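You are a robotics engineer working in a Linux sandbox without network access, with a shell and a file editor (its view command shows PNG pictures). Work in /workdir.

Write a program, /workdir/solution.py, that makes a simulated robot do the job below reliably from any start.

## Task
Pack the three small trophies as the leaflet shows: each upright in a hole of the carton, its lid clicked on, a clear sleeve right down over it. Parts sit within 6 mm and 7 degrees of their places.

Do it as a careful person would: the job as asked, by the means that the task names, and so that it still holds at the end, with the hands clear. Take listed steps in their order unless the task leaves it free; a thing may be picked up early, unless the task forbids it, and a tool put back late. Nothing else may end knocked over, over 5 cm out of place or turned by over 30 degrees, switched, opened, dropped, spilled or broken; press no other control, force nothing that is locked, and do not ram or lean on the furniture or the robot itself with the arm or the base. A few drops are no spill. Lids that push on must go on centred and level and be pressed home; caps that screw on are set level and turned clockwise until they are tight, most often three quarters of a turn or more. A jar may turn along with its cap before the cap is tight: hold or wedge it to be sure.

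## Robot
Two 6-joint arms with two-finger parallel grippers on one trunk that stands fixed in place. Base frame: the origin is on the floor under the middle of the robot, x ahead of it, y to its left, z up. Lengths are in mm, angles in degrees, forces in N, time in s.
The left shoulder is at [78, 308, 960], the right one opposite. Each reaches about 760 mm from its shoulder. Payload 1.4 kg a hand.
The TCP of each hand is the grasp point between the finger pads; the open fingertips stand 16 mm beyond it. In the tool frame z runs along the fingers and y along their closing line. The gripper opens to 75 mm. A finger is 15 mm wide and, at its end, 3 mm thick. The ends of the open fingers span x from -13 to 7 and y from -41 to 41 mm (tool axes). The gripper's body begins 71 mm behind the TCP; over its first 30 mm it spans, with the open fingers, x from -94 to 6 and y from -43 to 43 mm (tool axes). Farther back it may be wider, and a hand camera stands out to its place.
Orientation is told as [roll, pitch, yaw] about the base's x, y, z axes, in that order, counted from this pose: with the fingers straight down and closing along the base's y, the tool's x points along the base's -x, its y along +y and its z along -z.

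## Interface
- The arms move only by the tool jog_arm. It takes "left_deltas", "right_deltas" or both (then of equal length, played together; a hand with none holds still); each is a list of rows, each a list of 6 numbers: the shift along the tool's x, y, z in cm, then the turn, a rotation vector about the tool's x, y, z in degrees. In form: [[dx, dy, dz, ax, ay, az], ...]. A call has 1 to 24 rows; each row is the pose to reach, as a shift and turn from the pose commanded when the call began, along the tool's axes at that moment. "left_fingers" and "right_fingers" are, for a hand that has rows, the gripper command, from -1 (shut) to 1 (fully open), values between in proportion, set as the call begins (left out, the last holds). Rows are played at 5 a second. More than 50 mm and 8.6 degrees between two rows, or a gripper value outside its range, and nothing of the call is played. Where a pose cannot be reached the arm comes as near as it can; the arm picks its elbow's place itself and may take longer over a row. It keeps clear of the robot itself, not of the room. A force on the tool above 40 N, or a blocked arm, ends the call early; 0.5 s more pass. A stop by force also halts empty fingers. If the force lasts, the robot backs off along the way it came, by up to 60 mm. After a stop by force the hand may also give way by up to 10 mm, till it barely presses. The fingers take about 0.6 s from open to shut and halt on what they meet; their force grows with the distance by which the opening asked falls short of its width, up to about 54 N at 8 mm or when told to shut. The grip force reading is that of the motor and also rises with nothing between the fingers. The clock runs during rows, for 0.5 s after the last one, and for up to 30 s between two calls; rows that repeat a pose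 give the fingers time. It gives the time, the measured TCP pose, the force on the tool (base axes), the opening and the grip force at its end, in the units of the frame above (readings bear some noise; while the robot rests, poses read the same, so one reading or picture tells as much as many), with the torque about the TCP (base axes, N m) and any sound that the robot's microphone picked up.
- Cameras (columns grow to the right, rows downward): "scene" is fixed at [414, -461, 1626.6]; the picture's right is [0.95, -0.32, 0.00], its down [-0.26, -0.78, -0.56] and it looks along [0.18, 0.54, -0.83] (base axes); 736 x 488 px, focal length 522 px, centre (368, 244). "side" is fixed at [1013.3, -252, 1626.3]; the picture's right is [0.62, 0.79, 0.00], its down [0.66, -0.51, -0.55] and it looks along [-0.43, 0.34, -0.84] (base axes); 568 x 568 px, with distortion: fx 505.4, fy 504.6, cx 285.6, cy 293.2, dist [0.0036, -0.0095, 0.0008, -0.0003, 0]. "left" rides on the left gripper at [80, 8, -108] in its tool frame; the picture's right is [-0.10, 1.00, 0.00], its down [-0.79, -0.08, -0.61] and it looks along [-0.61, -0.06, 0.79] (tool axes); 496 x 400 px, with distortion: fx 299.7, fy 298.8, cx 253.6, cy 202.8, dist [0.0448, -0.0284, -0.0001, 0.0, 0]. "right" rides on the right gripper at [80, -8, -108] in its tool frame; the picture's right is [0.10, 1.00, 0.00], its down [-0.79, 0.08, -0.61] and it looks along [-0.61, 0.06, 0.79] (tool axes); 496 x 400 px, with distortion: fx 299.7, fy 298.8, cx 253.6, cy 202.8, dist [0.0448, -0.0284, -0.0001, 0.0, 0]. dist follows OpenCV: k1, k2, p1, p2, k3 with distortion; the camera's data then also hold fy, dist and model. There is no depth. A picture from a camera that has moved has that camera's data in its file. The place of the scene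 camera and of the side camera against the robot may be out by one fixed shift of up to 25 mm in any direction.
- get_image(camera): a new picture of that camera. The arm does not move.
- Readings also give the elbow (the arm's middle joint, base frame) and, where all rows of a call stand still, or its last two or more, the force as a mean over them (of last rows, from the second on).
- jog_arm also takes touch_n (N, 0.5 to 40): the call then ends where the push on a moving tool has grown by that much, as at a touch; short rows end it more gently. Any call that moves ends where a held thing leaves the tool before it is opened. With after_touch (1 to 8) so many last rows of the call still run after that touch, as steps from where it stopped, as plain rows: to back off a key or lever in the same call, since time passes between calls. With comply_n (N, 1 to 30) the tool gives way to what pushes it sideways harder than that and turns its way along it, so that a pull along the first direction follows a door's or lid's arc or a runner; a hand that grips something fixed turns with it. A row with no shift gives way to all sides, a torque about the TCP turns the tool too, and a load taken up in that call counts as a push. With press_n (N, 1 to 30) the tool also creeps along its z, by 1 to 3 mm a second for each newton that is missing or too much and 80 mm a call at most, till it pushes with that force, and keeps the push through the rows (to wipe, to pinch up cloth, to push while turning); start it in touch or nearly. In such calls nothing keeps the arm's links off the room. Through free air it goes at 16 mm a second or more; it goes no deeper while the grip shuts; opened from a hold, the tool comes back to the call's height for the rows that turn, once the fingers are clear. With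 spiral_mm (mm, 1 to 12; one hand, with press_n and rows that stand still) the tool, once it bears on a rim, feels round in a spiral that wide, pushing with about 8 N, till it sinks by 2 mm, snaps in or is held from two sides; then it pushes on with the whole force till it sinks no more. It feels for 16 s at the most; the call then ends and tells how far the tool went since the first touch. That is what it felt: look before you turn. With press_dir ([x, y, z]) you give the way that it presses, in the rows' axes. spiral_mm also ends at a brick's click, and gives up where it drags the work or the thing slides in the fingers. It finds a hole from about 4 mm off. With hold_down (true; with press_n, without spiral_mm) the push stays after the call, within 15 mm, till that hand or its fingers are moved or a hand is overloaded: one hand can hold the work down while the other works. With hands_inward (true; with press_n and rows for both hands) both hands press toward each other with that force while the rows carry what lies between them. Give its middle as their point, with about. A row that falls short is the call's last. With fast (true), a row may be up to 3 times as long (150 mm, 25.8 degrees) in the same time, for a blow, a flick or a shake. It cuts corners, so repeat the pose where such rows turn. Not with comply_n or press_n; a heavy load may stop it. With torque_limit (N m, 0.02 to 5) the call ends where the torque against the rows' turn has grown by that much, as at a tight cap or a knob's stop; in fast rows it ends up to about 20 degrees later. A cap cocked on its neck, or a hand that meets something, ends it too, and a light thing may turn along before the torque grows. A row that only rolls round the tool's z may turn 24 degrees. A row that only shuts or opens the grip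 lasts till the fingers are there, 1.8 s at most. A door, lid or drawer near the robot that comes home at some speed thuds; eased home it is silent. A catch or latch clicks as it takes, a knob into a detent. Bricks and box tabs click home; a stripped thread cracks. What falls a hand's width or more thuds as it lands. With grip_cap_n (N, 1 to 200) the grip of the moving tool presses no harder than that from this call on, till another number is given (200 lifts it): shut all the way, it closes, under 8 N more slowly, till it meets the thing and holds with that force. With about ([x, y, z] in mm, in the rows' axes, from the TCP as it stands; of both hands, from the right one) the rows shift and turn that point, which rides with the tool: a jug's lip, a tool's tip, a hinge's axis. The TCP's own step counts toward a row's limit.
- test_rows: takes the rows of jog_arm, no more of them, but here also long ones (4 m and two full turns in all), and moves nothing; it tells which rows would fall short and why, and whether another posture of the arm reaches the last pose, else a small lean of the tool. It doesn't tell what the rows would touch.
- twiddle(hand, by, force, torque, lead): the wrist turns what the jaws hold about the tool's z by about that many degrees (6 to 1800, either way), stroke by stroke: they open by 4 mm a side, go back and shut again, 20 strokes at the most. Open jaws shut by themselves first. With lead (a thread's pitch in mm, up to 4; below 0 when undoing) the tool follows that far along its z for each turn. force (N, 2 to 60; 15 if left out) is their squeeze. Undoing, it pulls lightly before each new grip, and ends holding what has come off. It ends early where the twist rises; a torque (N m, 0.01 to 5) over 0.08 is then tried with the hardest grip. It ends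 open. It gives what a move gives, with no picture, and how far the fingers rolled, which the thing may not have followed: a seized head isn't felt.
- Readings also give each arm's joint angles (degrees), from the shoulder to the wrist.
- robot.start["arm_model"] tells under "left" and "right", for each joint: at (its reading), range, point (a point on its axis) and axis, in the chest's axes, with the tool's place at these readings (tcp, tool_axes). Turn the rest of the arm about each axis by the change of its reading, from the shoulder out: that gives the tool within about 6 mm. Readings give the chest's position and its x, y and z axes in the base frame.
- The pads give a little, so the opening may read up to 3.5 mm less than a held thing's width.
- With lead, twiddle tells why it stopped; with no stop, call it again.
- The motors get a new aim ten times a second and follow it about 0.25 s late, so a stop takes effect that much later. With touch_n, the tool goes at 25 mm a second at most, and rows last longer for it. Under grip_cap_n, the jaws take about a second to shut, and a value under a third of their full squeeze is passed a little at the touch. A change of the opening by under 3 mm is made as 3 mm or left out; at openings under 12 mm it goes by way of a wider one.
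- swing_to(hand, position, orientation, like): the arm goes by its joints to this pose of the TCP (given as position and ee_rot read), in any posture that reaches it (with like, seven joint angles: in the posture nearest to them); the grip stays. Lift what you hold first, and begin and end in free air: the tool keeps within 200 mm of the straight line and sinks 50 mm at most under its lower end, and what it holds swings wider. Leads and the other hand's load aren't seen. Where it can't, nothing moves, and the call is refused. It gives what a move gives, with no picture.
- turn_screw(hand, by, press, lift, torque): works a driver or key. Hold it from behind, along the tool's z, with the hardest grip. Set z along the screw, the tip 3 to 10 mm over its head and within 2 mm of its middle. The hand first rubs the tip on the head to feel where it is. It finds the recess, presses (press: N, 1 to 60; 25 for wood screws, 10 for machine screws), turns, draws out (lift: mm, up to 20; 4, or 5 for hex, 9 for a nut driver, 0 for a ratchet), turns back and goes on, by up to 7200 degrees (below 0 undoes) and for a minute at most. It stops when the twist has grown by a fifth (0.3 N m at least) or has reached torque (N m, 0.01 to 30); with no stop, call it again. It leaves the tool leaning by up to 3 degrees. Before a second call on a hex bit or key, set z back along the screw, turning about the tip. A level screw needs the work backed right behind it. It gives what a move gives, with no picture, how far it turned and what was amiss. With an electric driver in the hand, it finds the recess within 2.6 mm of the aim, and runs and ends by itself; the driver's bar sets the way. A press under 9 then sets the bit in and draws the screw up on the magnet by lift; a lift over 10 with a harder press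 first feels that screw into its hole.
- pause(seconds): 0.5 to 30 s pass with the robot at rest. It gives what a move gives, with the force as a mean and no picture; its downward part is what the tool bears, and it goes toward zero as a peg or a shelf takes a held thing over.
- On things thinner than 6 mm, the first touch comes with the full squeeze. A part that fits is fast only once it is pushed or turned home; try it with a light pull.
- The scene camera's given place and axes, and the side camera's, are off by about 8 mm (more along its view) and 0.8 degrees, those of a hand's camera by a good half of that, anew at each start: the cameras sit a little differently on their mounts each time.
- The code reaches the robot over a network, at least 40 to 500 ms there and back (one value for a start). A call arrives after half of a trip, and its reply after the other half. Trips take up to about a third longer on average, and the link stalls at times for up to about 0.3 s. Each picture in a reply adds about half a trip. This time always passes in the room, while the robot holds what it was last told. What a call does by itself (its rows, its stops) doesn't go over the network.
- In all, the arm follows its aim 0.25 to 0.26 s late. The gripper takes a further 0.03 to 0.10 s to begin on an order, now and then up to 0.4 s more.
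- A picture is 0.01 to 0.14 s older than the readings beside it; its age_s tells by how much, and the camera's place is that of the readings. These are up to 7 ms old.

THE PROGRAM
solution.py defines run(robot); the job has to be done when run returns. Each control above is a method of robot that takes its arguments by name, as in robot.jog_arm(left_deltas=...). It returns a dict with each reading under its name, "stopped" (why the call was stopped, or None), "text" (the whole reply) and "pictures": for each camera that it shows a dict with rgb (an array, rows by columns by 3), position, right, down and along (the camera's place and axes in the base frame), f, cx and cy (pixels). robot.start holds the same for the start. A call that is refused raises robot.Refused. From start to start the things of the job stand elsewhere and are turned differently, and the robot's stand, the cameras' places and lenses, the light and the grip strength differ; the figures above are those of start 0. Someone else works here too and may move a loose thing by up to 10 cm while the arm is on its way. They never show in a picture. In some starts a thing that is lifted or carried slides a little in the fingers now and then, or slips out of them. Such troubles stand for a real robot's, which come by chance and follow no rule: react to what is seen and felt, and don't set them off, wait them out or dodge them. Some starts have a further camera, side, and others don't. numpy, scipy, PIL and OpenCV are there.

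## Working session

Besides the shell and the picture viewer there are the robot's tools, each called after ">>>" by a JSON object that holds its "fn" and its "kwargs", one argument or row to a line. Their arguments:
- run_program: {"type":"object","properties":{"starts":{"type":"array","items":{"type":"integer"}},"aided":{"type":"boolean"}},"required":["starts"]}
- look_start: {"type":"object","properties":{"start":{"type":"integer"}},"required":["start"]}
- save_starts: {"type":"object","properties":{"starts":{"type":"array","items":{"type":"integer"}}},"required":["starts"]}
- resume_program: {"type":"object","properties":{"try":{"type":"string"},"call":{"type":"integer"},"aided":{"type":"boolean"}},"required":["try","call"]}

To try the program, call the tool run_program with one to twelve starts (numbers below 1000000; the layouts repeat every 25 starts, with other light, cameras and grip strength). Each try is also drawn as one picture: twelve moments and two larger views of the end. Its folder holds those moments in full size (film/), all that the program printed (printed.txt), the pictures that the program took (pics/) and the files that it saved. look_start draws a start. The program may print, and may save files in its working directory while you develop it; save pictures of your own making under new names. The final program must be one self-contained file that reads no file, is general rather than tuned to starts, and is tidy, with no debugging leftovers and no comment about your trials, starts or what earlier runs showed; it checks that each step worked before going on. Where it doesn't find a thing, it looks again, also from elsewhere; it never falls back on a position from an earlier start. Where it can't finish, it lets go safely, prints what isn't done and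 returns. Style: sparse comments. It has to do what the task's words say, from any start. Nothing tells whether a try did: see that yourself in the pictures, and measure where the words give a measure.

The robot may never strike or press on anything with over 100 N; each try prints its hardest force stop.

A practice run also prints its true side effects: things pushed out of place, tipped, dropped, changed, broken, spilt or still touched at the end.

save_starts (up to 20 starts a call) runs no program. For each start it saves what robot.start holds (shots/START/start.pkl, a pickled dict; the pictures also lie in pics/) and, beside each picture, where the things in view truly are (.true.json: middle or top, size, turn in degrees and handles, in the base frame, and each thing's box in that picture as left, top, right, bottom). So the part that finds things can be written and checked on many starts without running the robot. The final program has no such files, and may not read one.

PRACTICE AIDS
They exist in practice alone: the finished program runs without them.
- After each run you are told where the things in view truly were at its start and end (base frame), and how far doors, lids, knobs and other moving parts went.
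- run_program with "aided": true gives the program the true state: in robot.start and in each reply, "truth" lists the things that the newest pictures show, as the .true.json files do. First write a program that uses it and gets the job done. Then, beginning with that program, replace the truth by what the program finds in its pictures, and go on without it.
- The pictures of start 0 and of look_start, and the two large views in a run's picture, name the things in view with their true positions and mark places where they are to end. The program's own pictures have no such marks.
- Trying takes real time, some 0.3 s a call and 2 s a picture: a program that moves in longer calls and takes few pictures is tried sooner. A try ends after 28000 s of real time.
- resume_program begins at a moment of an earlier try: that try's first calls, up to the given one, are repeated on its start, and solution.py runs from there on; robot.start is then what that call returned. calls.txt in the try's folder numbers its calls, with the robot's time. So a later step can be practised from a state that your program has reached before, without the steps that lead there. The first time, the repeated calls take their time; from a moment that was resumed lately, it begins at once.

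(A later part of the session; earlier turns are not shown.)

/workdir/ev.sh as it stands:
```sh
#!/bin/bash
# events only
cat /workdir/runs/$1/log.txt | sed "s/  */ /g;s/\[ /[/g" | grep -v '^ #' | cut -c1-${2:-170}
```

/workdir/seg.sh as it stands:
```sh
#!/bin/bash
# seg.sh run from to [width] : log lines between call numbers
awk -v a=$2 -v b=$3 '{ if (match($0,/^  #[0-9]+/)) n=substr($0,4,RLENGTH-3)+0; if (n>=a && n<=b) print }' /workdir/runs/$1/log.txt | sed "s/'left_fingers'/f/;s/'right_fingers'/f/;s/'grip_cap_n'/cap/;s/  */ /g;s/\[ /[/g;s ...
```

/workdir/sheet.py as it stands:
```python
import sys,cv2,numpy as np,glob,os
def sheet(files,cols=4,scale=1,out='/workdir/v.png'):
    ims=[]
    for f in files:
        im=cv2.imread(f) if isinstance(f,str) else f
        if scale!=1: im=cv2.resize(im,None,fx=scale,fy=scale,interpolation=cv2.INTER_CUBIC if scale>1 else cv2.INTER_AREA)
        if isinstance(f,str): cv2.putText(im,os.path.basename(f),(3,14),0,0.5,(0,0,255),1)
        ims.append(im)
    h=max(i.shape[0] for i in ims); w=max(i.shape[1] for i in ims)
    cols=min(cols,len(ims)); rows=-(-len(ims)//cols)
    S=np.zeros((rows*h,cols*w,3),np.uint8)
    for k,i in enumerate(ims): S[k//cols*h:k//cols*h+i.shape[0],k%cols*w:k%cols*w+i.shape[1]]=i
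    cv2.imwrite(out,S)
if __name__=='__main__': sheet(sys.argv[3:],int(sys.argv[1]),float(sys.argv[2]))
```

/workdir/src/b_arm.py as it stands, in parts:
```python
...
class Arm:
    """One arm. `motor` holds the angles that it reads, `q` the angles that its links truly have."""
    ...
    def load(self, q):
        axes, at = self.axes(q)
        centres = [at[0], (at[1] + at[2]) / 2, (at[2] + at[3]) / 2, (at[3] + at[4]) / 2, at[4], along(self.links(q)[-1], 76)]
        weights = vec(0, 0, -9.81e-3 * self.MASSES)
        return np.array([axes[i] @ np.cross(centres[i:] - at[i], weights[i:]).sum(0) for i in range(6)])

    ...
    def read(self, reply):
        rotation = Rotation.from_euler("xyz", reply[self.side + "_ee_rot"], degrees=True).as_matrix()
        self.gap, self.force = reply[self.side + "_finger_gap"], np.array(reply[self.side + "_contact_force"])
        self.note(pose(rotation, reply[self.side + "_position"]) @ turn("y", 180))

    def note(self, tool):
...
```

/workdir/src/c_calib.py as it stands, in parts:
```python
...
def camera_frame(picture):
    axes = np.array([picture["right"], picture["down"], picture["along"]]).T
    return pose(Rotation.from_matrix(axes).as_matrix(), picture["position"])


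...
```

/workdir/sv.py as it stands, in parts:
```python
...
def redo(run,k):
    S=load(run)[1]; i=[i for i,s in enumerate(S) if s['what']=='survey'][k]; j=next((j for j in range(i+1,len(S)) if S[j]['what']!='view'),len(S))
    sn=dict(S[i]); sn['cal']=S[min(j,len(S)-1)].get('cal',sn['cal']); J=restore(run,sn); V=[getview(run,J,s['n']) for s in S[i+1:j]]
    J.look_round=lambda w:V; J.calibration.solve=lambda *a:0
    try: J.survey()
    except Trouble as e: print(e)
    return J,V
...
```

>>> {"fn": "run_program", "kwargs": {
  "starts": [103,104,105,108,109,110,111,112,113,114,115,116],
  "aided": true
}}

```text
start 103: the program ran to its end; ended at 871 s after 502 calls; force stops 0; side effects: none; picture: runs/027_start103/film.png
truly, at the start (base frame, mm): three-cell carton middle [492.0, -32.0, 757.0], turned -96.0 degrees; small trophy middle [503.0, 348.0, 767.0], turned 173.0 degrees; clear sleeve middle [389.0, -320.0, 822.0], turned -90.0 degrees; small trophy middle [507.0, 267.0, 767.0], turned 10.0 degrees; clear sleeve middle [491.0, -320.0, 822.0], turned -90.0 degrees; small trophy middle [507.0, 185.0, 767.0], turned -170.0 degrees; clear sleeve middle [593.0, -320.0, 822.0], turned -90.0 degrees; small lid middle [401.0, -228.0, 761.0], turned -90.0 degrees; small lid middle [491.0, -228.0, 761.0], turned -90.0 degrees; small lid middle [581.0, -228.0, 761.0], turned -90.0 degrees; champion plate middle [423.0, 511.0, 773.0], turned -92.0 degrees; slotted block middle [423.0, 511.0, 752.0], turned -92.0 degrees; small crate middle [506.0, 266.0, 768.0], turned -89.0 degrees; two-handled cup middle [523.0, 497.0, 774.0], turned -92.0 degrees; folded yellow t-shirt middle [496.0, -524.0, 790.0], turned -92.0 degrees; sleeve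 tray middle [491.0, -280.0, 744.0], turned -90.0 degrees
truly, at the end (base frame, mm): three-cell carton middle [491.0, -32.0, 757.0], turned -97.0 degrees; small trophy middle [477.0, -112.0, 816.0], turned 166.0 degrees; clear sleeve middle [481.0, -115.0, 844.0], turned -65.0 degrees; small trophy middle [501.0, 53.0, 816.0], turned 84.0 degrees; clear sleeve middle [499.0, 49.0, 844.0], turned -66.0 degrees; small trophy middle [487.0, -34.0, 816.0], turned -150.0 degrees; clear sleeve middle [489.0, -34.0, 844.0], turned -54.0 degrees; small lid middle [481.0, -113.0, 904.0], turned -30.0 degrees; small lid middle [500.0, 49.0, 903.0], turned -37.0 degrees; small lid middle [491.0, -32.0, 903.0], turned -50.0 degrees; champion plate middle [423.0, 511.0, 773.0], turned -92.0 degrees; folded yellow t-shirt middle [496.0, -524.0, 790.0], turned -92.0 degrees; small crate middle [506.0, 266.0, 768.0], turned -89.0 degrees; folded yellow t-shirt middle [504.0, -518.0, 768.0], turned -91.0 degrees; slotted block middle [423.0, 511.0, 752.0], turned -92.0 degrees; sleeve tray middle [491.0, -280.0, 744.0], turned -90.0 degrees
All three trophies are packed.

start 104: the simulator could not run this start; take another

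start 105: the program did not end by itself; ended at 301 s after 144 calls; force stops 0; side effects: none; picture: runs/027_start105/film.png
truly, at the start (base frame, mm): three-cell carton middle [361.0, 86.0, 750.0], turned -83.0 degrees; small trophy middle [369.0, 477.0, 760.0], turned 169.0 degrees; clear sleeve middle [324.0, -201.0, 815.0], turned -83.0 degrees; small trophy middle [368.0, 396.0, 760.0], turned 6.0 degrees; clear sleeve middle [425.0, -188.0, 815.0], turned -83.0 degrees; small trophy middle [361.0, 314.0, 760.0], turned -174.0 degrees; clear sleeve middle [526.0, -176.0, 815.0], turned -83.0 degrees; small lid middle [325.0, -108.0, 754.0], turned -83.0 degrees; small lid middle [414.0, -97.0, 754.0], turned -83.0 degrees; small lid middle [503.0, -86.0, 754.0], turned -83.0 degrees; small crate middle [366.0, 396.0, 761.0], turned -93.0 degrees; sleeve tray middle [420.0, -149.0, 737.0], turned -83.0 degrees; champion plate middle [261.0, 624.0, 766.0], turned -85.0 degrees; folded yellow t-shirt middle [470.0, -392.0, 783.0], turned -85.0 degrees; two-handled cup middle [361.0, 623.0, 767.0], turned -85.0 degrees; folded yellow t-shirt middle [477.0, -385.0, 762.0], turned -84.0 degrees
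truly, at the end (base frame, mm): three-cell carton middle [361.0, 87.0, 750.0], turned -83.0 degrees; small trophy middle [367.0, 4.0, 809.0], turned -147.0 degrees; clear sleeve middle [324.0, -201.0, 815.0], turned -83.0 degrees; small trophy middle [368.0, 396.0, 760.0], turned 6.0 degrees; clear sleeve middle [425.0, -188.0, 815.0], turned -83.0 degrees; small trophy middle [361.0, 314.0, 760.0], turned -174.0 degrees; clear sleeve middle [526.0, -176.0, 815.0], turned -83.0 degrees; small lid middle [325.0, -108.0, 754.0], turned -83.0 degrees; small lid middle [414.0, -97.0, 754.0], turned -83.0 degrees; small lid middle [503.0, -86.0, 754.0], turned -83.0 degrees; champion plate middle [261.0, 624.0, 766.0], turned -85.0 degrees; small crate middle [366.0, 396.0, 761.0], turned -93.0 degrees; slotted block middle [261.0, 624.0, 745.0], turned -85.0 degrees; two-handled cup middle [361.0, 623.0, 767.0], turned -85.0 degrees; folded yellow t-shirt middle [470.0, -392.0, 783.0], turned -85.0 degrees; knobbed lid middle [275.0, 746.0, 750.0], turned -85.0 degrees

start 108: the program ran to its end; ended at 861 s after 551 calls; force stops 0; side effects: none; picture: runs/027_start108/film.png
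truly, at the start (base frame, mm): three-cell carton middle [550.0, -56.0, 763.0], turned -90.0 degrees; small trophy middle [594.0, 325.0, 773.0], turned 165.0 degrees; clear sleeve middle [538.0, -333.0, 828.0], turned -90.0 degrees; small trophy middle [587.0, 245.0, 773.0], turned 2.0 degrees; clear sleeve middle [640.0, -333.0, 828.0], turned -90.0 degrees; small trophy middle [575.0, 164.0, 773.0], turned -178.0 degrees; clear sleeve middle [742.0, -333.0, 828.0], turned -90.0 degrees; small lid middle [550.0, -241.0, 767.0], turned -90.0 degrees; small lid middle [640.0, -241.0, 767.0], turned -90.0 degrees; small lid middle [730.0, -241.0, 767.0], turned -90.0 degrees; sleeve tray middle [640.0, -293.0, 750.0], turned -90.0 degrees; small crate middle [586.0, 245.0, 774.0], turned -96.0 degrees
truly, at the end (base frame, mm): three-cell carton middle [550.0, -56.0, 763.0], turned -90.0 degrees; small trophy middle [554.0, -54.0, 822.0], turned 31.0 degrees; clear sleeve middle [549.0, -138.0, 850.0], turned -69.0 degrees; small trophy middle [549.0, 29.0, 822.0], turned 87.0 degrees; clear sleeve middle [550.0, 25.0, 850.0], turned -65.0 degrees; small trophy middle [545.0, -136.0, 822.0], turned 155.0 degrees; clear sleeve middle [550.0, -55.0, 850.0], turned -79.0 degrees; small lid middle [549.0, 24.0, 909.0], turned -41.0 degrees; small lid middle [550.0, -56.0, 909.0], turned -60.0 degrees; small lid middle [549.0, -138.0, 909.0], turned -69.0 degrees; champion plate middle [483.0, 483.0, 779.0], turned -90.0 degrees; slotted block middle [483.0, 483.0, 758.0], turned -90.0 degrees; two-handled cup middle [583.0, 474.0, 780.0], turned -90.0 degrees; small crate middle [586.0, 245.0, 774.0], turned -96.0 degrees; folded yellow t-shirt middle [601.0, -547.0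, 796.0], turned -90.0 degrees
All three trophies are packed.

start 109: the simulator could not run this start; take another

start 110: the program ran to its end; ended at 1032 s after 587 calls; force stops 0; side effects: none; picture: runs/027_start110/film.png
truly, at the start (base frame, mm): three-cell carton middle [565.0, -85.0, 761.0], turned -117.0 degrees; small trophy middle [614.0, 289.0, 771.0], turned 166.0 degrees; clear sleeve middle [509.0, -374.0, 826.0], turned -46.0 degrees; small trophy middle [609.0, 209.0, 771.0], turned 3.0 degrees; clear sleeve middle [618.0, -388.0, 826.0], turned -100.0 degrees; small trophy middle [598.0, 128.0, 771.0], turned -177.0 degrees; clear sleeve middle [718.0, -406.0, 826.0], turned -100.0 degrees; small lid middle [545.0, -282.0, 765.0], turned -100.0 degrees; small lid middle [634.0, -298.0, 765.0], turned -100.0 degrees; small lid middle [723.0, -313.0, 765.0], turned -100.0 degrees; small crate middle [607.0, 208.0, 772.0], turned -96.0 degrees
truly, at the end (base frame, mm): three-cell carton middle [565.0, -85.0, 761.0], turned -117.0 degrees; small trophy middle [599.0, -10.0, 821.0], turned 145.0 degrees; clear sleeve middle [526.0, -156.0, 848.0], turned -20.0 degrees; small trophy middle [560.0, -83.0, 821.0], turned 148.0 degrees; clear sleeve middle [604.0, -13.0, 848.0], turned -95.0 degrees; small trophy middle [526.0, -153.0, 821.0], turned 121.0 degrees; clear sleeve middle [562.0, -86.0, 848.0], turned -50.0 degrees; small lid middle [602.0, -13.0, 908.0], turned -49.0 degrees; small lid middle [563.0, -86.0, 908.0], turned -51.0 degrees; small lid middle [528.0, -157.0, 908.0], turned -56.0 degrees; champion plate middle [575.0, 449.0, 777.0], turned -96.0 degrees; slotted block middle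 [575.0, 449.0, 757.0], turned -96.0 degrees; folded yellow t-shirt middle [584.0, -588.0, 794.0], turned -96.0 degrees; sleeve tray middle [625.0, -349.0, 748.0], turned -100.0 degrees; small crate middle [607.0, 208.0, 772.0], turned -96.0 degrees
Trying again: the trophy is not where it was.
All three trophies are packed.

start 111: the program ran to its end; ended at 1148 s after 688 calls; force stops 0; side effects: none; picture: runs/027_start111/film.png
truly, at the start (base frame, mm): three-cell carton middle [454.0, -48.0, 760.0], turned -88.0 degrees; small trophy middle [505.0, 338.0, 770.0], turned 168.0 degrees; clear sleeve middle [380.0, -324.0, 825.0], turned -93.0 degrees; small trophy middle [503.0, 257.0, 770.0], turned 5.0 degrees; clear sleeve middle [482.0, -330.0, 825.0], turned -93.0 degrees; small trophy middle [496.0, 176.0, 770.0], turned -175.0 degrees; clear sleeve middle [584.0, -336.0, 825.0], turned -93.0 degrees; small lid middle [397.0, -233.0, 764.0], turned -93.0 degrees; small lid middle [487.0, -238.0, 764.0], turned -93.0 degrees; small lid middle [577.0, -243.0, 764.0], turned -93.0 degrees; champion plate middle [405.0, 500.0, 776.0], turned -92.0 degrees; slotted block middle [405.0, 500.0, 755.0], turned -92.0 degrees; small crate middle [502.0, 257.0, 771.0], turned -93.0 degrees; two-handled cup middle [505.0, 487.0, 777.0], turned -92.0 degrees; sleeve tray middle [484.0, -290.0, 747.0], turned -93.0 degrees; knobbed lid middle [434.0, 619.0, 760.0], turned -92.0 degrees
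truly, at the end (base frame, mm): three-cell carton middle [452.0, -50.0, 760.0], turned -87.0 degrees; small trophy middle [453.0, -127.0, 819.0], turned 131.0 degrees; clear sleeve middle [453.0, -129.0, 847.0], turned -61.0 degrees; small trophy middle [449.0, 35.0, 819.0], turned 80.0 degrees; clear sleeve middle [446.0, 30.0, 847.0], turned -44.0 degrees; small trophy middle [447.0, -49.0, 819.0], turned 174.0 degrees; clear sleeve middle [450.0, -50.0, 847.0], turned -44.0 degrees; small lid middle [456.0, -131.0, 907.0], turned -74.0 degrees; small lid middle [448.0, 31.0, 907.0], turned -30.0 degrees; small lid middle [452.0, -49.0, 907.0], turned -41.0 degrees; champion plate middle [405.0, 500.0, 776.0], turned -92.0 degrees; two-handled cup middle [505.0, 487.0, 777.0], turned -92.0 degrees; small crate middle [502.0, 257.0, 771.0], turned -93.0 degrees; folded yellow t-shirt middle [490.0, -534.0, 793.0], turned -92.0 degrees; slotted block middle [405.0, 500.0, 755.0], turned -92.0 degrees; sleeve tray middle [484.0, -290.0, 747.0], turned -93.0 degrees
Trying again: the trophy is not where it was.
Trying again: the trophy is not where it was.
Trying again: the trophy is not where it was.
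Trying again: the trophy is not where it was.
Trying again: the trophy is not where it was.
All three trophies are packed.

start 112: the program ran to its end; ended at 813 s after 539 calls; force stops 0; side effects: none; picture: runs/027_start112/film.png
truly, at the start (base frame, mm): three-cell carton middle [409.0, -1.0, 757.0], turned -97.0 degrees; small trophy middle [496.0, 374.0, 767.0], turned 166.0 degrees; clear sleeve middle [320.0, -282.0, 822.0], turned -93.0 degrees; small trophy middle [491.0, 293.0, 767.0], turned 4.0 degrees; clear sleeve middle [422.0, -287.0, 822.0], turned -93.0 degrees; small trophy middle [481.0, 212.0, 767.0], turned -176.0 degrees; clear sleeve middle [523.0, -291.0, 822.0], turned -93.0 degrees; small lid middle [336.0, -191.0, 761.0], turned -93.0 degrees; small lid middle [426.0, -195.0, 761.0], turned -93.0 degrees; small lid middle [516.0, -199.0, 761.0], turned -93.0 degrees; sleeve tray middle [423.0, -247.0, 744.0], turned -93.0 degrees; champion plate middle [384.0, 539.0, 773.0], turned -93.0 degrees; slotted block middle [384.0, 539.0, 752.0], turned -93.0 degrees; small crate middle [490.0, 293.0, 768.0], turned -95.0 degrees; folded yellow t-shirt middle [442.0, -497.0, 790.0], turned -93.0 degrees; two-handled cup middle [483.0, 523.0, 774.0], turned -93.0 degrees
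truly, at the end (base frame, mm): three-cell carton middle [408.0, 0.0, 757.0], turned -97.0 degrees; small trophy middle [393.0, -80.0, 816.0], turned 173.0 degrees; clear sleeve middle [416.0, 79.0, 844.0], turned -103.0 degrees; small trophy middle [419.0, 84.0, 816.0], turned 79.0 degrees; clear sleeve middle [406.0, -1.0, 844.0], turned -58.0 degrees; small trophy middle [410.0, 4.0, 816.0], turned 63.0 degrees; clear sleeve middle [397.0, -81.0, 844.0], turned -64.0 degrees; small lid middle [418.0, 79.0, 903.0], turned -39.0 degrees; small lid middle [408.0, 0.0, 903.0], turned -30.0 degrees; small lid middle [398.0, -81.0, 903.0], turned -45.0 degrees; folded yellow t-shirt middle [442.0, -497.0, 790.0], turned -93.0 degrees; folded yellow t-shirt middle [451.0, -491.0, 768.0], turned -92.0 degrees; champion plate middle [384.0, 539.0, 773.0], turned -93.0 degrees; small crate middle [490.0, 293.0, 768.0], turned -95.0 degrees; sleeve tray middle [423.0, -247.0, 744.0], turned -93.0 degrees; two-handled cup middle [483.0, 523.0, 774.0], turned -93.0 degrees
Trying again: the carton is not where it was.
All three trophies are packed.

start 113: the simulator could not run this start; take another

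start 114: the program ran to its end; ended at 757 s after 512 calls; force stops 0; side effects: none; picture: runs/027_start114/film.png
truly, at the start (base frame, mm): three-cell carton middle [461.0, -52.0, 751.0], turned -96.0 degrees; small trophy middle [511.0, 322.0, 761.0], turned 165.0 degrees; clear sleeve middle [383.0, -327.0, 816.0], turned -98.0 degrees; small trophy middle [505.0, 241.0, 761.0], turned 3.0 degrees; clear sleeve middle [484.0, -341.0, 816.0], turned -98.0 degrees; small trophy middle [494.0, 160.0, 761.0], turned -177.0 degrees; clear sleeve middle [585.0, -356.0, 816.0], turned -98.0 degrees; small lid middle [408.0, -237.0, 755.0], turned -98.0 degrees; small lid middle [497.0, -250.0, 755.0], turned -98.0 degrees; small lid middle [586.0, -263.0, 755.0], turned -98.0 degrees; champion plate middle [441.0, 491.0, 767.0], turned -95.0 degrees; slotted block middle [441.0, 491.0, 746.0], turned -95.0 degrees; small crate middle [503.0, 241.0, 762.0], turned -96.0 degrees; sleeve tray middle [489.0, -302.0, 738.0], turned -98.0 degrees; two-handled cup middle [540.0, 473.0, 768.0], turned -95.0 degrees; knobbed lid middle [476.0, 609.0, 751.0], turned -95.0 degrees
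truly, at the end (base frame, mm): three-cell carton middle [460.0, -51.0, 751.0], turned -96.0 degrees; small trophy middle [447.0, -130.0, 810.0], turned 161.0 degrees; clear sleeve middle [452.0, -131.0, 838.0], turned -69.0 degrees; small trophy middle [469.0, 34.0, 810.0], turned 81.0 degrees; clear sleeve middle [466.0, 30.0, 838.0], turned -64.0 degrees; small trophy middle [456.0, -54.0, 810.0], turned -150.0 degrees; clear sleeve middle [457.0, -52.0, 838.0], turned -58.0 degrees; small lid middle [468.0, 29.0, 897.0], turned -23.0 degrees; small lid middle [452.0, -132.0, 897.0], turned -49.0 degrees; small lid middle [459.0, -52.0, 897.0], turned -44.0 degrees; champion plate middle [441.0, 491.0, 767.0], turned -95.0 degrees; folded yellow t-shirt middle [472.0, -546.0, 784.0], turned -95.0 degrees; slotted block middle [441.0, 491.0, 746.0], turned -95.0 degrees; small crate middle [503.0, 241.0, 762.0], turned -96.0 degrees; sleeve tray middle [489.0, -302.0, 738.0], turned -98.0 degrees; two-handled cup middle [540.0, 473.0, 768.0], turned -95.0 degrees
All three trophies are packed.

start 115: the program ran to its end; ended at 834 s after 518 calls; force stops 0; side effects: none; picture: runs/027_start115/film.png
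truly, at the start (base frame, mm): three-cell carton middle [416.0, 23.0, 752.0], turned -89.0 degrees; small trophy middle [425.0, 398.0, 762.0], turned 171.0 degrees; clear sleeve middle [381.0, -256.0, 817.0], turned -94.0 degrees; small trophy middle [427.0, 317.0, 762.0], turned 8.0 degrees; clear sleeve middle [483.0, -263.0, 817.0], turned -94.0 degrees; small trophy middle [423.0, 236.0, 762.0], turned -172.0 degrees; clear sleeve middle [584.0, -270.0, 817.0], turned -94.0 degrees; small lid middle [399.0, -165.0, 756.0], turned -94.0 degrees; small lid middle [489.0, -171.0, 756.0], turned -94.0 degrees; small lid middle [579.0, -177.0, 756.0], turned -94.0 degrees; small crate middle [426.0, 317.0, 763.0], turned -91.0 degrees; champion plate middle [339.0, 561.0, 768.0], turned -89.0 degrees; slotted block middle [339.0, 561.0, 748.0], turned -89.0 degrees; two-handled cup middle [439.0, 554.0, 769.0], turned -89.0 degrees; sleeve tray middle [485.0, -223.0, 739.0], turned -94.0 degrees; knobbed lid middle [361.0, 682.0, 752.0], turned -89.0 degrees
truly, at the end (base frame, mm): three-cell carton middle [416.0, 24.0, 752.0], turned -89.0 degrees; small trophy middle [413.0, -57.0, 812.0], turned 174.0 degrees; clear sleeve middle [418.0, -59.0, 839.0], turned -68.0 degrees; small trophy middle [414.0, 109.0, 812.0], turned 88.0 degrees; clear sleeve middle [415.0, 105.0, 839.0], turned -36.0 degrees; small trophy middle [411.0, 22.0, 812.0], turned -161.0 degrees; clear sleeve middle [415.0, 25.0, 839.0], turned -18.0 degrees; small lid middle [414.0, 104.0, 899.0], turned -23.0 degrees; small lid middle [418.0, -58.0, 899.0], turned -39.0 degrees; small lid middle [416.0, 23.0, 899.0], turned -37.0 degrees; folded yellow t-shirt middle [478.0, -467.0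, 785.0], turned -89.0 degrees; small crate middle [426.0, 317.0, 763.0], turned -91.0 degrees; folded yellow t-shirt middle [486.0, -461.0, 764.0], turned -87.0 degrees; folded yellow t-shirt middle [478.0, -469.0, 743.0], turned -90.0 degrees; champion plate middle [339.0, 561.0, 768.0], turned -89.0 degrees; two-handled cup middle [439.0, 554.0, 769.0], turned -89.0 degrees
All three trophies are packed.

start 116: the program ran to its end; ended at 935 s after 539 calls; force stops 0; side effects: none; picture: runs/027_start116/film.png
truly, at the start (base frame, mm): three-cell carton middle [412.0, 43.0, 753.0], turned -96.0 degrees; small trophy middle [449.0, 425.0, 763.0], turned 176.0 degrees; clear sleeve middle [433.0, -250.0, 818.0], turned -84.0 degrees; small trophy middle [458.0, 345.0, 763.0], turned 13.0 degrees; clear sleeve middle [535.0, -238.0, 818.0], turned -84.0 degrees; small trophy middle [462.0, 263.0, 763.0], turned -167.0 degrees; clear sleeve middle [636.0, -227.0, 818.0], turned -84.0 degrees; small lid middle [435.0, -157.0, 757.0], turned -84.0 degrees; small lid middle [524.0, -147.0, 757.0], turned -84.0 degrees; small lid middle [614.0, -137.0, 757.0], turned -84.0 degrees; champion plate middle [341.0, 581.0, 769.0], turned -85.0 degrees; small crate middle [457.0, 344.0, 764.0], turned -85.0 degrees; slotted block middle [341.0, 581.0, 749.0], turned -85.0 degrees; two-handled cup middle [441.0, 580.0, 770.0], turned -85.0 degrees; sleeve tray middle [530.0, -198.0, 740.0], turned -84.0 degrees; folded yellow t-shirt middle [549.0, -435.0, 786.0], turned -85.0 degrees
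truly, at the end (base frame, mm): three-cell carton middle [412.0, 43.0, 753.0], turned -96.0 degrees; small trophy middle [399.0, -36.0, 813.0], turned 168.0 degrees; clear sleeve middle [404.0, -38.0, 840.0], turned -55.0 degrees; small trophy middle [420.0, 127.0, 813.0], turned 84.0 degrees; clear sleeve middle [418.0, 121.0, 840.0], turned -45.0 degrees; small trophy middle [408.0, 40.0, 813.0], turned -146.0 degrees; clear sleeve middle [409.0, 41.0, 840.0], turned -11.0 degrees; small lid middle [420.0, 122.0, 900.0], turned -43.0 degrees; small lid middle [403.0, -37.0, 900.0], turned -41.0 degrees; small lid middle [412.0, 42.0, 900.0], turned -35.0 degrees; small crate middle [457.0, 344.0, 764.0], turned -85.0 degrees; folded yellow t-shirt middle [549.0, -435.0, 786.0], turned -85.0 degrees; champion plate middle [341.0, 581.0, 769.0], turned -85.0 degrees; folded yellow t-shirt middle [556.0, -428.0, 765.0], turned -84.0 degrees; two-handled cup middle [441.0, 580.0, 770.0], turned -85.0 degrees; folded yellow t-shirt middle [549.0, -437.0, 744.0], turned -86.0 degrees
All three trophies are packed.
```

```bash
cd /workdir; ls runs | tail -12; ls -la runs/027_start105 | head -20; cat runs/027_start105/printed.txt | tail; tail -5 runs/027_start105/calls.txt | cut -c1-200; ./ev.sh 027_start105 | tail -12
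```

```text
027_start103
027_start104
027_start105
027_start108
027_start109
027_start110
027_start111
027_start112
027_start113
027_start114
027_start115
027_start116
total 1728
drwxr-xr-x  4 agent agent    4096 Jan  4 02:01 .
drwxr-xr-x 59 agent agent    4096 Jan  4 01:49 ..
-rw-r--r--  1 agent agent    2822 Jan  1  1970 calls.txt
drwxr-xr-x  2 agent agent    4096 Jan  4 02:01 film
-rw-r--r--  1 agent agent 1640878 Jan  1  1970 film.png
-rw-r--r--  1 agent agent   13551 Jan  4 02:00 log.txt
drwxr-xr-x  2 agent agent    4096 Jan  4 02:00 pics
-rw-r--r--  1 agent agent       0 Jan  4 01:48 printed.txt
-rw-r--r--  1 agent agent   87945 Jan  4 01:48 solution.py
140 293.8 s jog_arm
141 296.9 s jog_arm
142 296.9 s get_image
143 300.6 s jog_arm
144 300.7 s get_image
 trophy [441.9 391.4 750.4] ax[-1. 0.04 0.08] m0.47 n508 e6.9
 trophy [289. 316.4 749. ] ax[1. -0.04 0.08] m0.45 n451 e6.1
 lid [505.8 -86.5 737.8] ax[-0. -0. 1.] m0.65 n204 e7.0
 lid [416.7 -97. 736.7] ax[0. 0. 1.] m0.57 n255 e6.5
 lid [327.5 -106.9 733.6] ax[-0. 0. 1.] m0.45 n224 e4.3
 cal [-0.11 -0.28 0.41 2.34 -0.43 -4.1 ] [-2.03 0.06 2.9 0.28 -0.33 -0.47] [-1.17 -0.29 -0.02 0.02 -0.15 0. ]
 cal [-0.24 -0.49 0.62 2.2 -0.3 -1.41] [-0.66 -4.1 -0.96 0.09 0.06 0.24] [1.17 0.29 0.02 -0.02 0.15 -0. ]
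== advance trophy #135 t=268.1
== grasp left trophy [441.9 391.4 750.4] ax[-1. 0.04 0.08] m0.47 n508 e6.9 h15 tilt -80 q [-13.66 41.14 101.38 33.39 88.76 -15.98]
 track#139 trophy [441.9 391.4 750.4] ax[-1. 0.04 0.08] m0.15 n82 e-0.1 moved [0. 0. 0.] 0.0deg 0.1s
Trying again: the trophy is not where it was.
== survey (True,) {}
```

```bash
cd /workdir && ./ev.sh 027_start111 150 | grep -v '^ cal' | head -120
```

```text
== survey (False,) {}
 crate [507.1 256.7 742.3] ax[-0. -0. 1.] m0.82 n116 e3.5
 carton [458.4 -49. 742.9] ax[-0. 0. 1.] m0.60 n1145 e12.7
 sleeve [383.4 -325.4 746.7] ax[-0.01 0.01 1. ] m0.45 n484 e6.6
 sleeve [485.6 -332.2 747.7] ax[-0.01 0.01 1. ] m0.36 n637 e5.2
 sleeve [590.4 -339.2 748.5] ax[-0.02 0.01 1. ] m0.36 n585 e5.0
 trophy [437.1 341.8 758.4] ax[0.99 -0.04 0.09] m0.41 n268 e4.0
 trophy [427.9 180.1 756.9] ax[0.99 -0.07 0.11] m0.39 n267 e3.7
 trophy [581.9 253.4 759.8] ax[-1. 0.05 0.07] m0.29 n269 e2.1
 lid [582.9 -245.5 750.3] ax[-0. 0. 1.] m0.49 n378 e6.5
 lid [492.1 -239.8 749.2] ax[-0. -0. 1.] m0.46 n285 e5.1
 lid [401.5 -234.5 747.6] ax[-0. -0. 1.] m0.37 n238 e3.3
== advance trophy #52 t=88.3
== grasp left trophy [581.9 253.4 759.8] ax[-1. 0.05 0.07] m0.29 n269 e2.1 h142 tilt -55 q [7.5 21.12 134.74 -5.88 91.94 3.99]
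 track#56 trophy [581.9 253.4 759.8] ax[-1. 0.05 0.07] m0.23 n186 e1.0 moved [0. 0. 0.] 0.0deg 0.2s
Trying again: the trophy is not where it was.
== survey (False,) {}
 crate [507.1 255.8 742.7] ax[-0. 0. 1.] m0.84 n166 e4.4
 carton [457.7 -48.9 743.2] ax[-0.01 0.01 1. ] m0.56 n1090 e11.3
 sleeve [381.5 -325.4 746.9] ax[-0. 0. 1.] m0.43 n407 e5.7
 sleeve [585.6 -336.6 749.9] ax[-0.01 -0. 1. ] m0.35 n626 e5.1
 sleeve [484.8 -332.6 747.9] ax[-0.01 0.01 1. ] m0.32 n547 e4.0
 trophy [427.2 179.4 757.5] ax[0.99 -0.06 0.1 ] m0.41 n328 e4.6
 trophy [581.1 252.4 760.3] ax[-1. 0.06 0.07] m0.37 n375 e4.0
 trophy [436.8 341.8 758.1] ax[0.99 -0.06 0.1 ] m0.35 n310 e3.4
 lid [580.6 -245. 752. ] ax[0. -0. 1.] m0.49 n365 e6.4
 lid [490.7 -239.7 749.9] ax[-0. -0. 1.] m0.45 n412 e6.0
 lid [400.2 -233.2 746.8] ax[-0. 0. 1.] m0.36 n265 e3.3
== advance trophy #81 t=156.3
== grasp left trophy [581.1 252.4 760.3] ax[-1. 0.06 0.07] m0.37 n375 e4.0 h142 tilt -55 q [7.49 20.91 134.76 -5.62 91.74 3.68]
 track#85 trophy [581.9 254. 761.2] ax[-1. 0.05 0.07] m0.26 n187 e1.4 moved [0.7 1.6 0.9] 0.6deg 0.2s
== advance trophy #94 t=191.0
== set_in left cell 0 q [15.81 39.14 98.55 33.63 34.67 100.57]
 track#101 trophy [455.7 29.8 797.4] ax[-0.02 0.02 1. ] m0.62 n135 e5.3 moved [1.8 -1.6 2. ] 1.0deg 0.4s
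 track#101 carton [458.1 -49. 743.6] ax[-0.02 0. 1. ] m0.55 n251 e5.2 moved [0.4 -0.1 0.4] 0.3deg 0.4s
 track#109 trophy [454.1 32.9 774.8] ax[-0.01 -0. 1. ] m0.62 n145 e5.5 moved [-0.2 0.1 0.8] 0.2deg 0.5s
 track#109 carton [458.3 -48.6 743.3] ax[-0.02 0. 1. ] m0.61 n239 e6.0 moved [0.2 0.4 -0.3] 0.3deg 0.5s
 creep (29, 14) True [0.2 -0.9 13.8] #117
 track#124 trophy0 [455. 31.5 745.7] ax[-0.02 0.02 1. ] m0.65 n165 e6.3 moved [-0.2 -0.8 -0.4] 1.0deg 0.4s
 track#124 carton [458.4 -47.7 743. ] ax[-0.02 0. 1. ] m0.64 n257 e6.8 moved [0.1 0.9 -0.3] 0.1deg 0.4s
 seated? trophy 0 [1.7 -0.4 0.1] 0.9 True
== advance trophy #124 t=None
== grasp left trophy [436.8 341.8 758.1] ax[0.99 -0.06 0.1 ] m0.35 n310 e3.4 h14 tilt 85 q [-4.93 41.97 95.97 42.31 89.72 -8.3 ]
 track#129 trophy [436.8 341.8 758.1] ax[0.99 -0.06 0.1 ] m0.10 n170 e-0.7 moved [0. 0. 0.] 0.0deg 0.2s
Trying again: the trophy is not where it was.
== survey (False,) {}
 seated? trophy 0 [-1. -1.5 -0.3] 0.1 True
 crate [506.5 255.8 743.2] ax[-0. 0.01 1. ] m0.89 n192 e5.4
 carton [458.7 -48.8 743.2] ax[-0. 0. 1.] m0.59 n901 e11.0
 sleeve [587.6 -336.3 749.6] ax[-0.01 -0. 1. ] m0.36 n573 e5.1
 sleeve [385.5 -324.8 746.4] ax[-0.02 -0. 1. ] m0.35 n441 e4.3
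 sleeve [485.7 -330. 747.4] ax[-0.01 -0. 1. ] m0.30 n559 e3.6
 trophy0 [454.1 33.1 745.6] ax[-0. 0.01 1. ] m0.68 n207 e7.5
 trophy [437.2 340.3 760. ] ax[1. -0.04 0.08] m0.36 n343 e3.8
 trophy [427.3 179.6 758.4] ax[0.99 -0.06 0.1 ] m0.33 n340 e3.1
 lid [583.4 -245.1 750.5] ax[-0. 0. 1.] m0.55 n359 e7.4
 lid [491.7 -239.7 748. ] ax[-0. 0. 1.] m0.50 n302 e5.8
 lid [401.3 -234. 747.8] ax[-0. 0. 1.] m0.51 n198 e4.9
== advance trophy #154 t=325.8
== grasp left trophy [437.2 340.3 760. ] ax[1. -0.04 0.08] m0.36 n343 e3.8 h13 tilt 90 q [-5.08 38.43 101.29 36.57 89.18 -7.44]
 track#158 trophy [437.2 340.3 760. ] ax[1. -0.04 0.08] m0.15 n168 e-0.1 moved [0. 0. 0.] 0.0deg 0.2s
Trying again: the trophy is not where it was.
== survey (True,) {}
 seated? trophy 0 [-0.6 -1.3 -0.2] 0.2 True
 crate [507.2 255.8 741.6] ax[-0. 0. 1.] m0.85 n226 e5.3
 carton [457.5 -48.4 742.5] ax[-0. 0. 1.] m0.56 n793 e9.7
 sleeve [383.2 -326.8 747.5] ax[-0.02 0.01 1. ] m0.44 n445 e6.1
 sleeve [484.9 -331. 748.9] ax[-0.02 0. 1. ] m0.39 n548 e5.7
 sleeve [584.7 -337. 750.2] ax[-0.01 0. 1. ] m0.38 n563 e5.4
 trophy0 [453.1 33.1 745.2] ax[-0. 0. 1.] m0.73 n172 e7.5
 trophy [437.4 342.2 759.8] ax[1. -0.06 0.08] m0.48 n234 e4.9
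 trophy [429. 180.2 758.2] ax[0.99 -0.05 0.09] m0.27 n346 e2.0
 lid [489.5 -240.1 751.3] ax[0. -0. 1.] m0.52 n239 e5.5
 lid [580.8 -246. 750.8] ax[-0. 0. 1.] m0.48 n210 e4.7
 lid [400. -234.6 748. ] ax[-0. 0. 1.] m0.46 n196 e4.2
== advance trophy #184 t=393.8
== grasp left trophy [437.4 342.2 759.8] ax[1. -0.06 0.08] m0.48 n234 e4.9 h12 tilt 95 q [-5.61 34.65 107.68 29.16 88.36 -8.66]
 track#188 trophy [441.2 342.5 760.9] ax[1. -0.06 0.06] m0.34 n178 e2.5 moved [3.8 0.3 1.1] 1.0deg 0.2s
== advance trophy #194 t=421.6
== grasp right trophy [546.1 209.8 869.4] ax[0.08 -0.93 0.36] m0.34 n178 e2.5 h143 tilt 30 q [25.63 48.01 83.71 -14.84 55.7 70.38]
 track#200 trophy [545. 213.6 866.1] ax[0.07 -0.92 0.4 ] m0.35 n149 e2.3 moved [-1.2 4. -3.8] 2.4deg 0.2s
== advance trophy #208 t=445.8
== set_in right cell 2 q [23.2 19.63 104.97 26.07 89.21 -0.35]
 track#214 trophy [458.9 -132.1 795.8] ax[0.01 0.01 1. ] m0.53 n128 e4.2 moved [0.1 -0.2 -0.2] 0.2deg 0.3s
 track#214 carton [458. -48.3 742.8] ax[-0.01 0.01 1. ] m0.52 n264 e4.8 moved [0.5 0.1 0.2] 0.5deg 0.3s
 track#221 trophy [460.6 -130. 774.5] ax[-0.01 0.01 1. ] m0.53 n117 e3.9 moved [0.5 -0.1 -0.3] 0.2deg 0.4s
 track#221 carton [458.4 -48. 742.4] ax[-0.01 0.01 1. ] m0.52 n263 e4.8 moved [0.4 0.3 -0.4] 0.3deg 0.4s
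 creep (29, 14) True [0.5 -0.7 13.1] #232
 track#239 trophy2 [459.3 -129.3 746.7] ax[-0. 0. 1.] m0.63 n131 e5.4 moved [-1.8 -0.4 0.6] 0.6deg 0.3s
 track#239 carton [458.4 -47.8 742.5] ax[-0.01 0.01 1. ] m0.53 n269 e5.1 moved [-0. 0.2 0.1] 0.1deg 0.4s
 seated? trophy 2 [0.5 -1.9 0.7] 0.5 True
== advance trophy #239 t=None
== grasp left trophy [429. 180.2 758.2] ax[0.99 -0.05 0.09] m0.27 n346 e2.0 h14 tilt 85 q [17.66 43.98 92.08 44.32 89.6 14.96]
 track#244 trophy [429. 180.2 758.2] ax[0.99 -0.05 0.09] m0.13 n177 e-0.3 moved [0. 0. 0.] 0.0deg 0.2s
Trying again: the trophy is not where it was.
== survey (False,) {}
 seated? trophy 2 [0.1 -1.2 0.3] 0.4 True
 seated? trophy 0 [-1.4 -0.5 0.5] 0.3 True
 crate [506.9 256.1 742.8] ax[-0. 0. 1.] m0.81 n185 e4.3
 carton [457.5 -48.9 742.5] ax[-0.01 0.01 1. ] m0.60 n742 e10.3
 sleeve [382.5 -325.8 747.6] ax[-0.02 0.01 1. ] m0.42 n429 e5.6
 sleeve [585.3 -336.7 750.1] ax[-0.01 0. 1. ] m0.35 n563 e4.6
 sleeve [483.4 -329.2 748.8] ax[-0.01 -0.01 1. ] m0.35 n490 e4.4
 trophy2 [458.8 -130.1 746.3] ax[-0.01 0.01 1. ] m0.71 n290 e9.4
 trophy0 [454.5 33.4 745.4] ax[-0.01 0. 1. ] m0.59 n291 e7.4
 trophy [427.3 179.7 757.9] ax[0.99 -0.06 0.1 ] m0.43 n352 e5.0
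 lid [489.8 -239.5 751.4] ax[0. -0. 1.] m0.56 n183 e5.5
 lid [581. -245.4 751. ] ax[-0. 0. 1.] m0.45 n261 e4.6
 lid [399.8 -234.5 748.8] ax[-0. 0. 1.] m0.44 n237 e4.4
== advance trophy #269 t=534.1
== grasp left trophy [427.3 179.7 757.9] ax[0.99 -0.06 0.1 ] m0.43 n352 e5.0 h140 tilt 110 q [16.35 47.08 86.13 22.28 95.15 11.81]
 track#273 trophy [427.3 179.7 757.9] ax[0.99 -0.06 0.1 ] m0.20 n83 e0.4 moved [0. 0. 0.] 0.0deg 0.1s
Trying again: the trophy is not where it was.
== survey (True,) {}
 seated? trophy 2 [0.3 -0.8 0.1] 0.6 True
 seated? trophy 0 [-0.4 0.5 -0.6] 0.2 True
 crate [506.2 256.5 742.1] ax[-0.01 0. 1. ] m0.84 n229 e5.1
 carton [457.3 -48.2 742.8] ax[-0.02 0.01 1. ] m0.57 n632 e8.8
 sleeve [382.9 -324.8 748.1] ax[-0.02 0. 1. ] m0.41 n527 e6.0
 sleeve [584.6 -337.3 750.3] ax[-0.01 0.01 1. ] m0.35 n469 e4.3
```

```bash
cd /workdir && export OMP_NUM_THREADS=1; ls runs/027_start104 runs/027_start109; tail -3 runs/027_start104/log.txt | cut -c1-200; free -m; cat /sys/fs/cgroup/memory.max /sys/fs/cgroup/memory.events 2>/dev/null; cat fails.py; /usr/bin/time -v python3 -c "
exec(open('sv.py').read().split('def one')[0])
import resource
load('027_start111'); print(resource.getrusage(0).ru_maxrss/1e3)
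for k in range(3): redo('027_start111',k); print(resource.getrusage(0).ru_maxrss/1e3)
" 2>&1 | head -5
```

```text
runs/027_start104:
log.txt
pics
printed.txt
solution.py

runs/027_start109:
log.txt
pics
printed.txt
solution.py
  #300 t=643.7 r 1  p [526.4, -194.3, 936.8] F [0.6, 0.1, -0.5] gap 12.2 57.3  
  # settle 4 [ 0.4 -3.3 -0.9] -> [-0.8  0.3 -0.5]
  #301 t=644.9 r 1  p [527.6, -194.3, 936.7] F [0.0, 0.3, 1.6] gap 12.2 58.2  
               total        used        free      shared  buff/cache   available
Mem:            3984         354        3151          13         711        3630
Swap:              0           0           0
exec(open('ld.py').read())
ims=[]
for run,only in eval(sys.argv[1]).items():
  for sn,J,V,T in tracks(run,only):
    b=[t.frame for t in T]
    for t,p in zip(T,sn['priors']): locate(t,V,p,J.things)
    fit(T,V,sn['priors'],J.things,4)
    for t,f in zip(T,b): print(run,sn['n'],t.kind,round(t.match,2),t.seen,(t.frame-f)[:3,3])
    ims+=[label(overlay(v,T,J.things,1),f'{run} {sn["n"]}') for v in V]
tile(ims,min(4,len(ims)))
bash: line 363: /usr/bin/time: No such file or directory
```

```bash
cd /workdir && export OMP_NUM_THREADS=1; ./ev.sh 027_start110 150 | grep -B2 Trying; ./ev.sh 027_start105 150 | grep -B2 Trying;  python3 fails.py "{'027_start111':[56,129,244,273]}"
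```

```text
== grasp left trophy [683.2 199.3 760.9] ax[-0.99 0.1 0.07] m0.33 n350 e3.2 h143 tilt -55 q [11.29 42.7 98. 9.47 92.6 4.77]
 track#108 trophy [683.2 199.3 760.9] ax[-0.99 0.1 0.07] m0.24 n136 e0.9 moved [0. 0. 0.] 0.0deg 0.2s
Trying again: the trophy is not where it was.
== grasp left trophy [441.3 391.7 749.8] ax[-1. 0.04 0.09] m0.44 n594 e6.8 h15 tilt -80 q [-13.68 41.42 101.06 33.81 88.87 -15.91]
 track#110 trophy [441.3 391.7 749.8] ax[-1. 0.04 0.09] m0.23 n82 e0.7 moved [0. 0. 0.] 0.0deg 27.3s
Trying again: the trophy is not where it was.
--
== grasp left trophy [441.9 391.4 750.4] ax[-1. 0.04 0.08] m0.47 n508 e6.9 h15 tilt -80 q [-13.66 41.14 101.38 33.39 88.76 -15.98]
 track#139 trophy [441.9 391.4 750.4] ax[-1. 0.04 0.08] m0.15 n82 e-0.1 moved [0. 0. 0.] 0.0deg 0.1s
Trying again: the trophy is not where it was.
027_start111 56 trophy 0.23 186 [ 1.18 -0.88  0.95]
027_start111 129 trophy 0.1 170 [-0.12  1.36 -0.2 ]
027_start111 244 trophy 0.13 177 [-1.99 -1.59 -0.31]
027_start111 273 trophy 0.2 83 [-0.27 -0.92 -0.  ]
```

View /tmp/o.png

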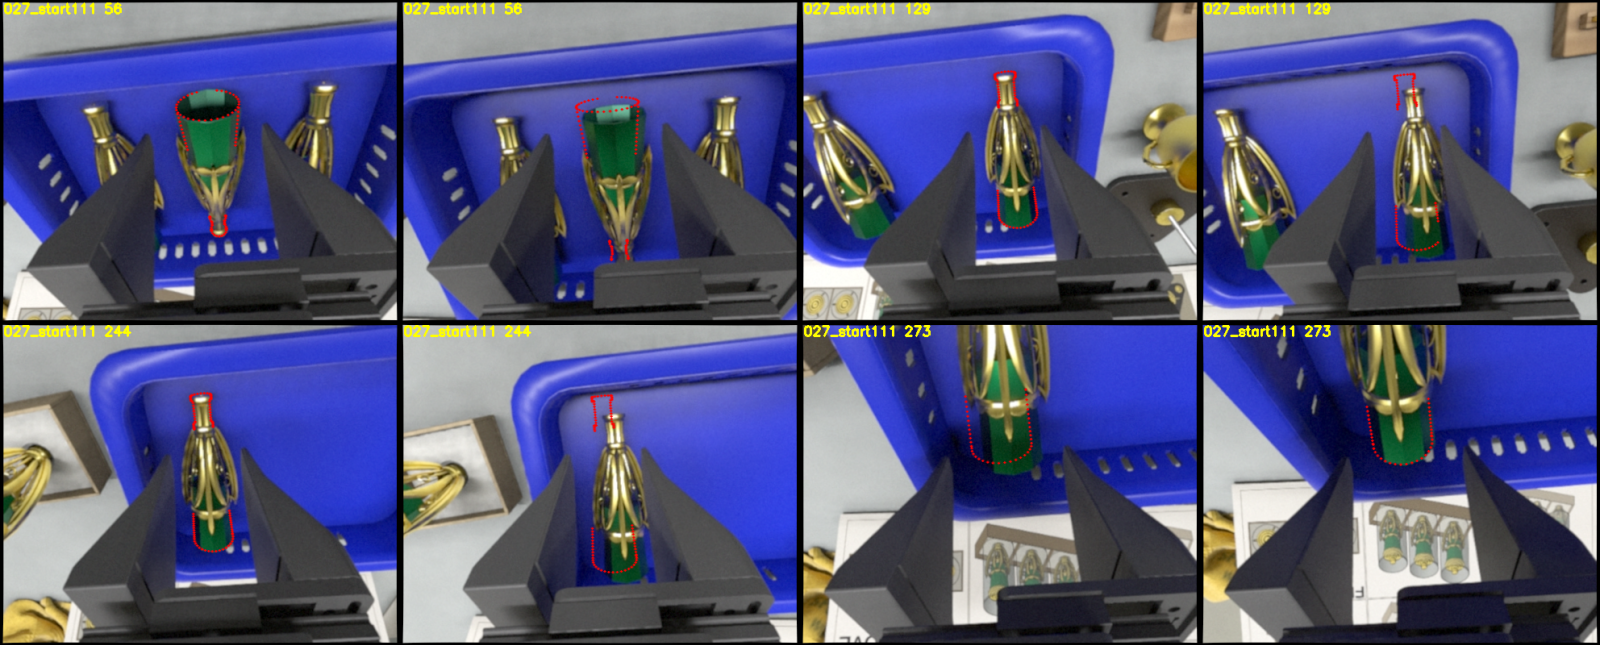

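```bash
cd /workdir && export OMP_NUM_THREADS=1; cat > age.py <<'EOF'
exec(open('ld.py').read())
run=sys.argv[1]; log,S=load(run); A={s:Arm(types.SimpleNamespace(start=log[0]),s) for s in ('left','right')}
last={}
for i,r in enumerate(log[1:],1):
    if 'tag' not in r:
        for a in A.values(): a.read(r)
        continue
    c=list(r['pictures'])[0]; a=A[c]; m=a.motor.copy(); p=r['pictures'][c]
    a.note(camera_frame(p)@inv(a.nominal_mount))
    if i in eval(sys.argv[2]): print(i,c,p.get('age_s'),r.get('clock'),a.motor-m, a.slack)
print([k for k in r], [k for k in p])
EOF
python3 age.py 027_start111 "[54,56,127,129,242,244,271,273]"; ./seg.sh 027_start111 240 244;  ./seg.sh 027_start111 270 273; python3 -c "
exec(open('sv.py').read().split('def one')[0])
import resource
load('027_start111'); print(resource.getrusage(0).ru_maxrss/1e3)
for k in range(3): redo('027_start111',k); print(resource.getrusage(0).ru_maxrss/1e3)
"
```

```text
54 left 0.091 None [-0.04  0.   -0.02  0.04  0.01 -0.04] [ 0.69  1.   -1.    1.   -0.94  0.66]
56 left 0.107 None [-0.04 -0.04  0.03  0.05  0.08  0.09] [ 0.69 -1.    1.   -0.65  1.    1.  ]
127 left 0.104 None [-0.09 -0.05  0.06 -0.03 -0.06 -0.01] [-1.    0.65 -0.51  0.81  0.54 -1.  ]
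129 left 0.1 None [-0.06 -0.   -0.07  0.09 -0.03 -0.06] [-1.   -1.    0.45 -0.34 -1.   -1.  ]
242 left 0.103 None [-0.03 -0.04  0.04 -0.02  0.04  0.05] [-1.    0.67 -0.72  0.88  1.   -0.58]
244 left 0.096 None [-0.05 -0.09  0.11 -0.04  0.02 -0.06] [ 0.64 -1.    1.   -1.    1.    0.57]
271 left 0.09 None [ 0.03 -0.06  0.04  0.02  0.05  0.06] [ 1.    0.54 -0.71 -0.85  1.    1.  ]
273 left 0.1 None [-0.02  0.01 -0.01  0.01  0.02  0.07] [-1.    1.   -1.    1.   -0.83 -0.45]
['stopped', 'text', 'clock', 'left_position', 'left_ee_rot', 'left_contact_force', 'left_wrist_torque', 'left_finger_gap', 'left_finger_force', 'left_joint angles', 'left_elbow', 'right_position', 'right_ee_rot', 'right_contact_force', 'right_wrist_torque', 'right_finger_gap', 'right_finger_force', 'right_joint angles', 'right_elbow', "right joints allow a turn about the tool's z of", 'chest position', 'chest axes', 'truth', 'pictures', 'call'] ['position', 'right', 'down', 'along', 'f', 'cx', 'cy', 'fy', 'dist', 'model', 'age_s', 'rgb']
 #240 r 10 p [368.3 -363.3 1108.6] F [-0.4 2.1 -3.1] gap 62.3 0.1 
== grasp left trophy [429. 180.2 758.2] ax[0.99 -0.05 0.09] m0.27 n346 e2.0 h14 tilt 85 q [17.66 43.98 92.08 44.32 89.6 14.96]
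 #241 l 10 {f: -0.01} p [454.8 171.4 843.6] F [-11.7 3.1 -0.6] gap 38.8 0.0 
 #243 l 5 {f: -0.01} p [437.1 169.6 851.5] F [4.4 -1.2 0.3] gap 38.8 0.0 
 track#244 trophy [429. 180.2 758.2] ax[0.99 -0.05 0.09] m0.13 n177 e-0.3 moved [0. 0. 0.] 0.0deg
Trying again: the trophy is not where it was.
== survey (False,) {}
 #270 l 13 {f: 0.65} p [539.8 163.5 832.8] F [-2.9 1.8 0.4] gap 63.5 0.1 
 #272 l 5 {f: 0.65} p [553.0 165.9 829.5] F [-6.0 1.6 -0.1] gap 63.5 0.0 
 track#273 trophy [427.3 179.7 757.9] ax[0.99 -0.06 0.1 ] m0.20 n83 e0.4 moved [0. 0. 0.] 0.0deg
Trying again: the trophy is not where it was.
== survey (True,) {}
234.496
396.116
396.5
396.5
```

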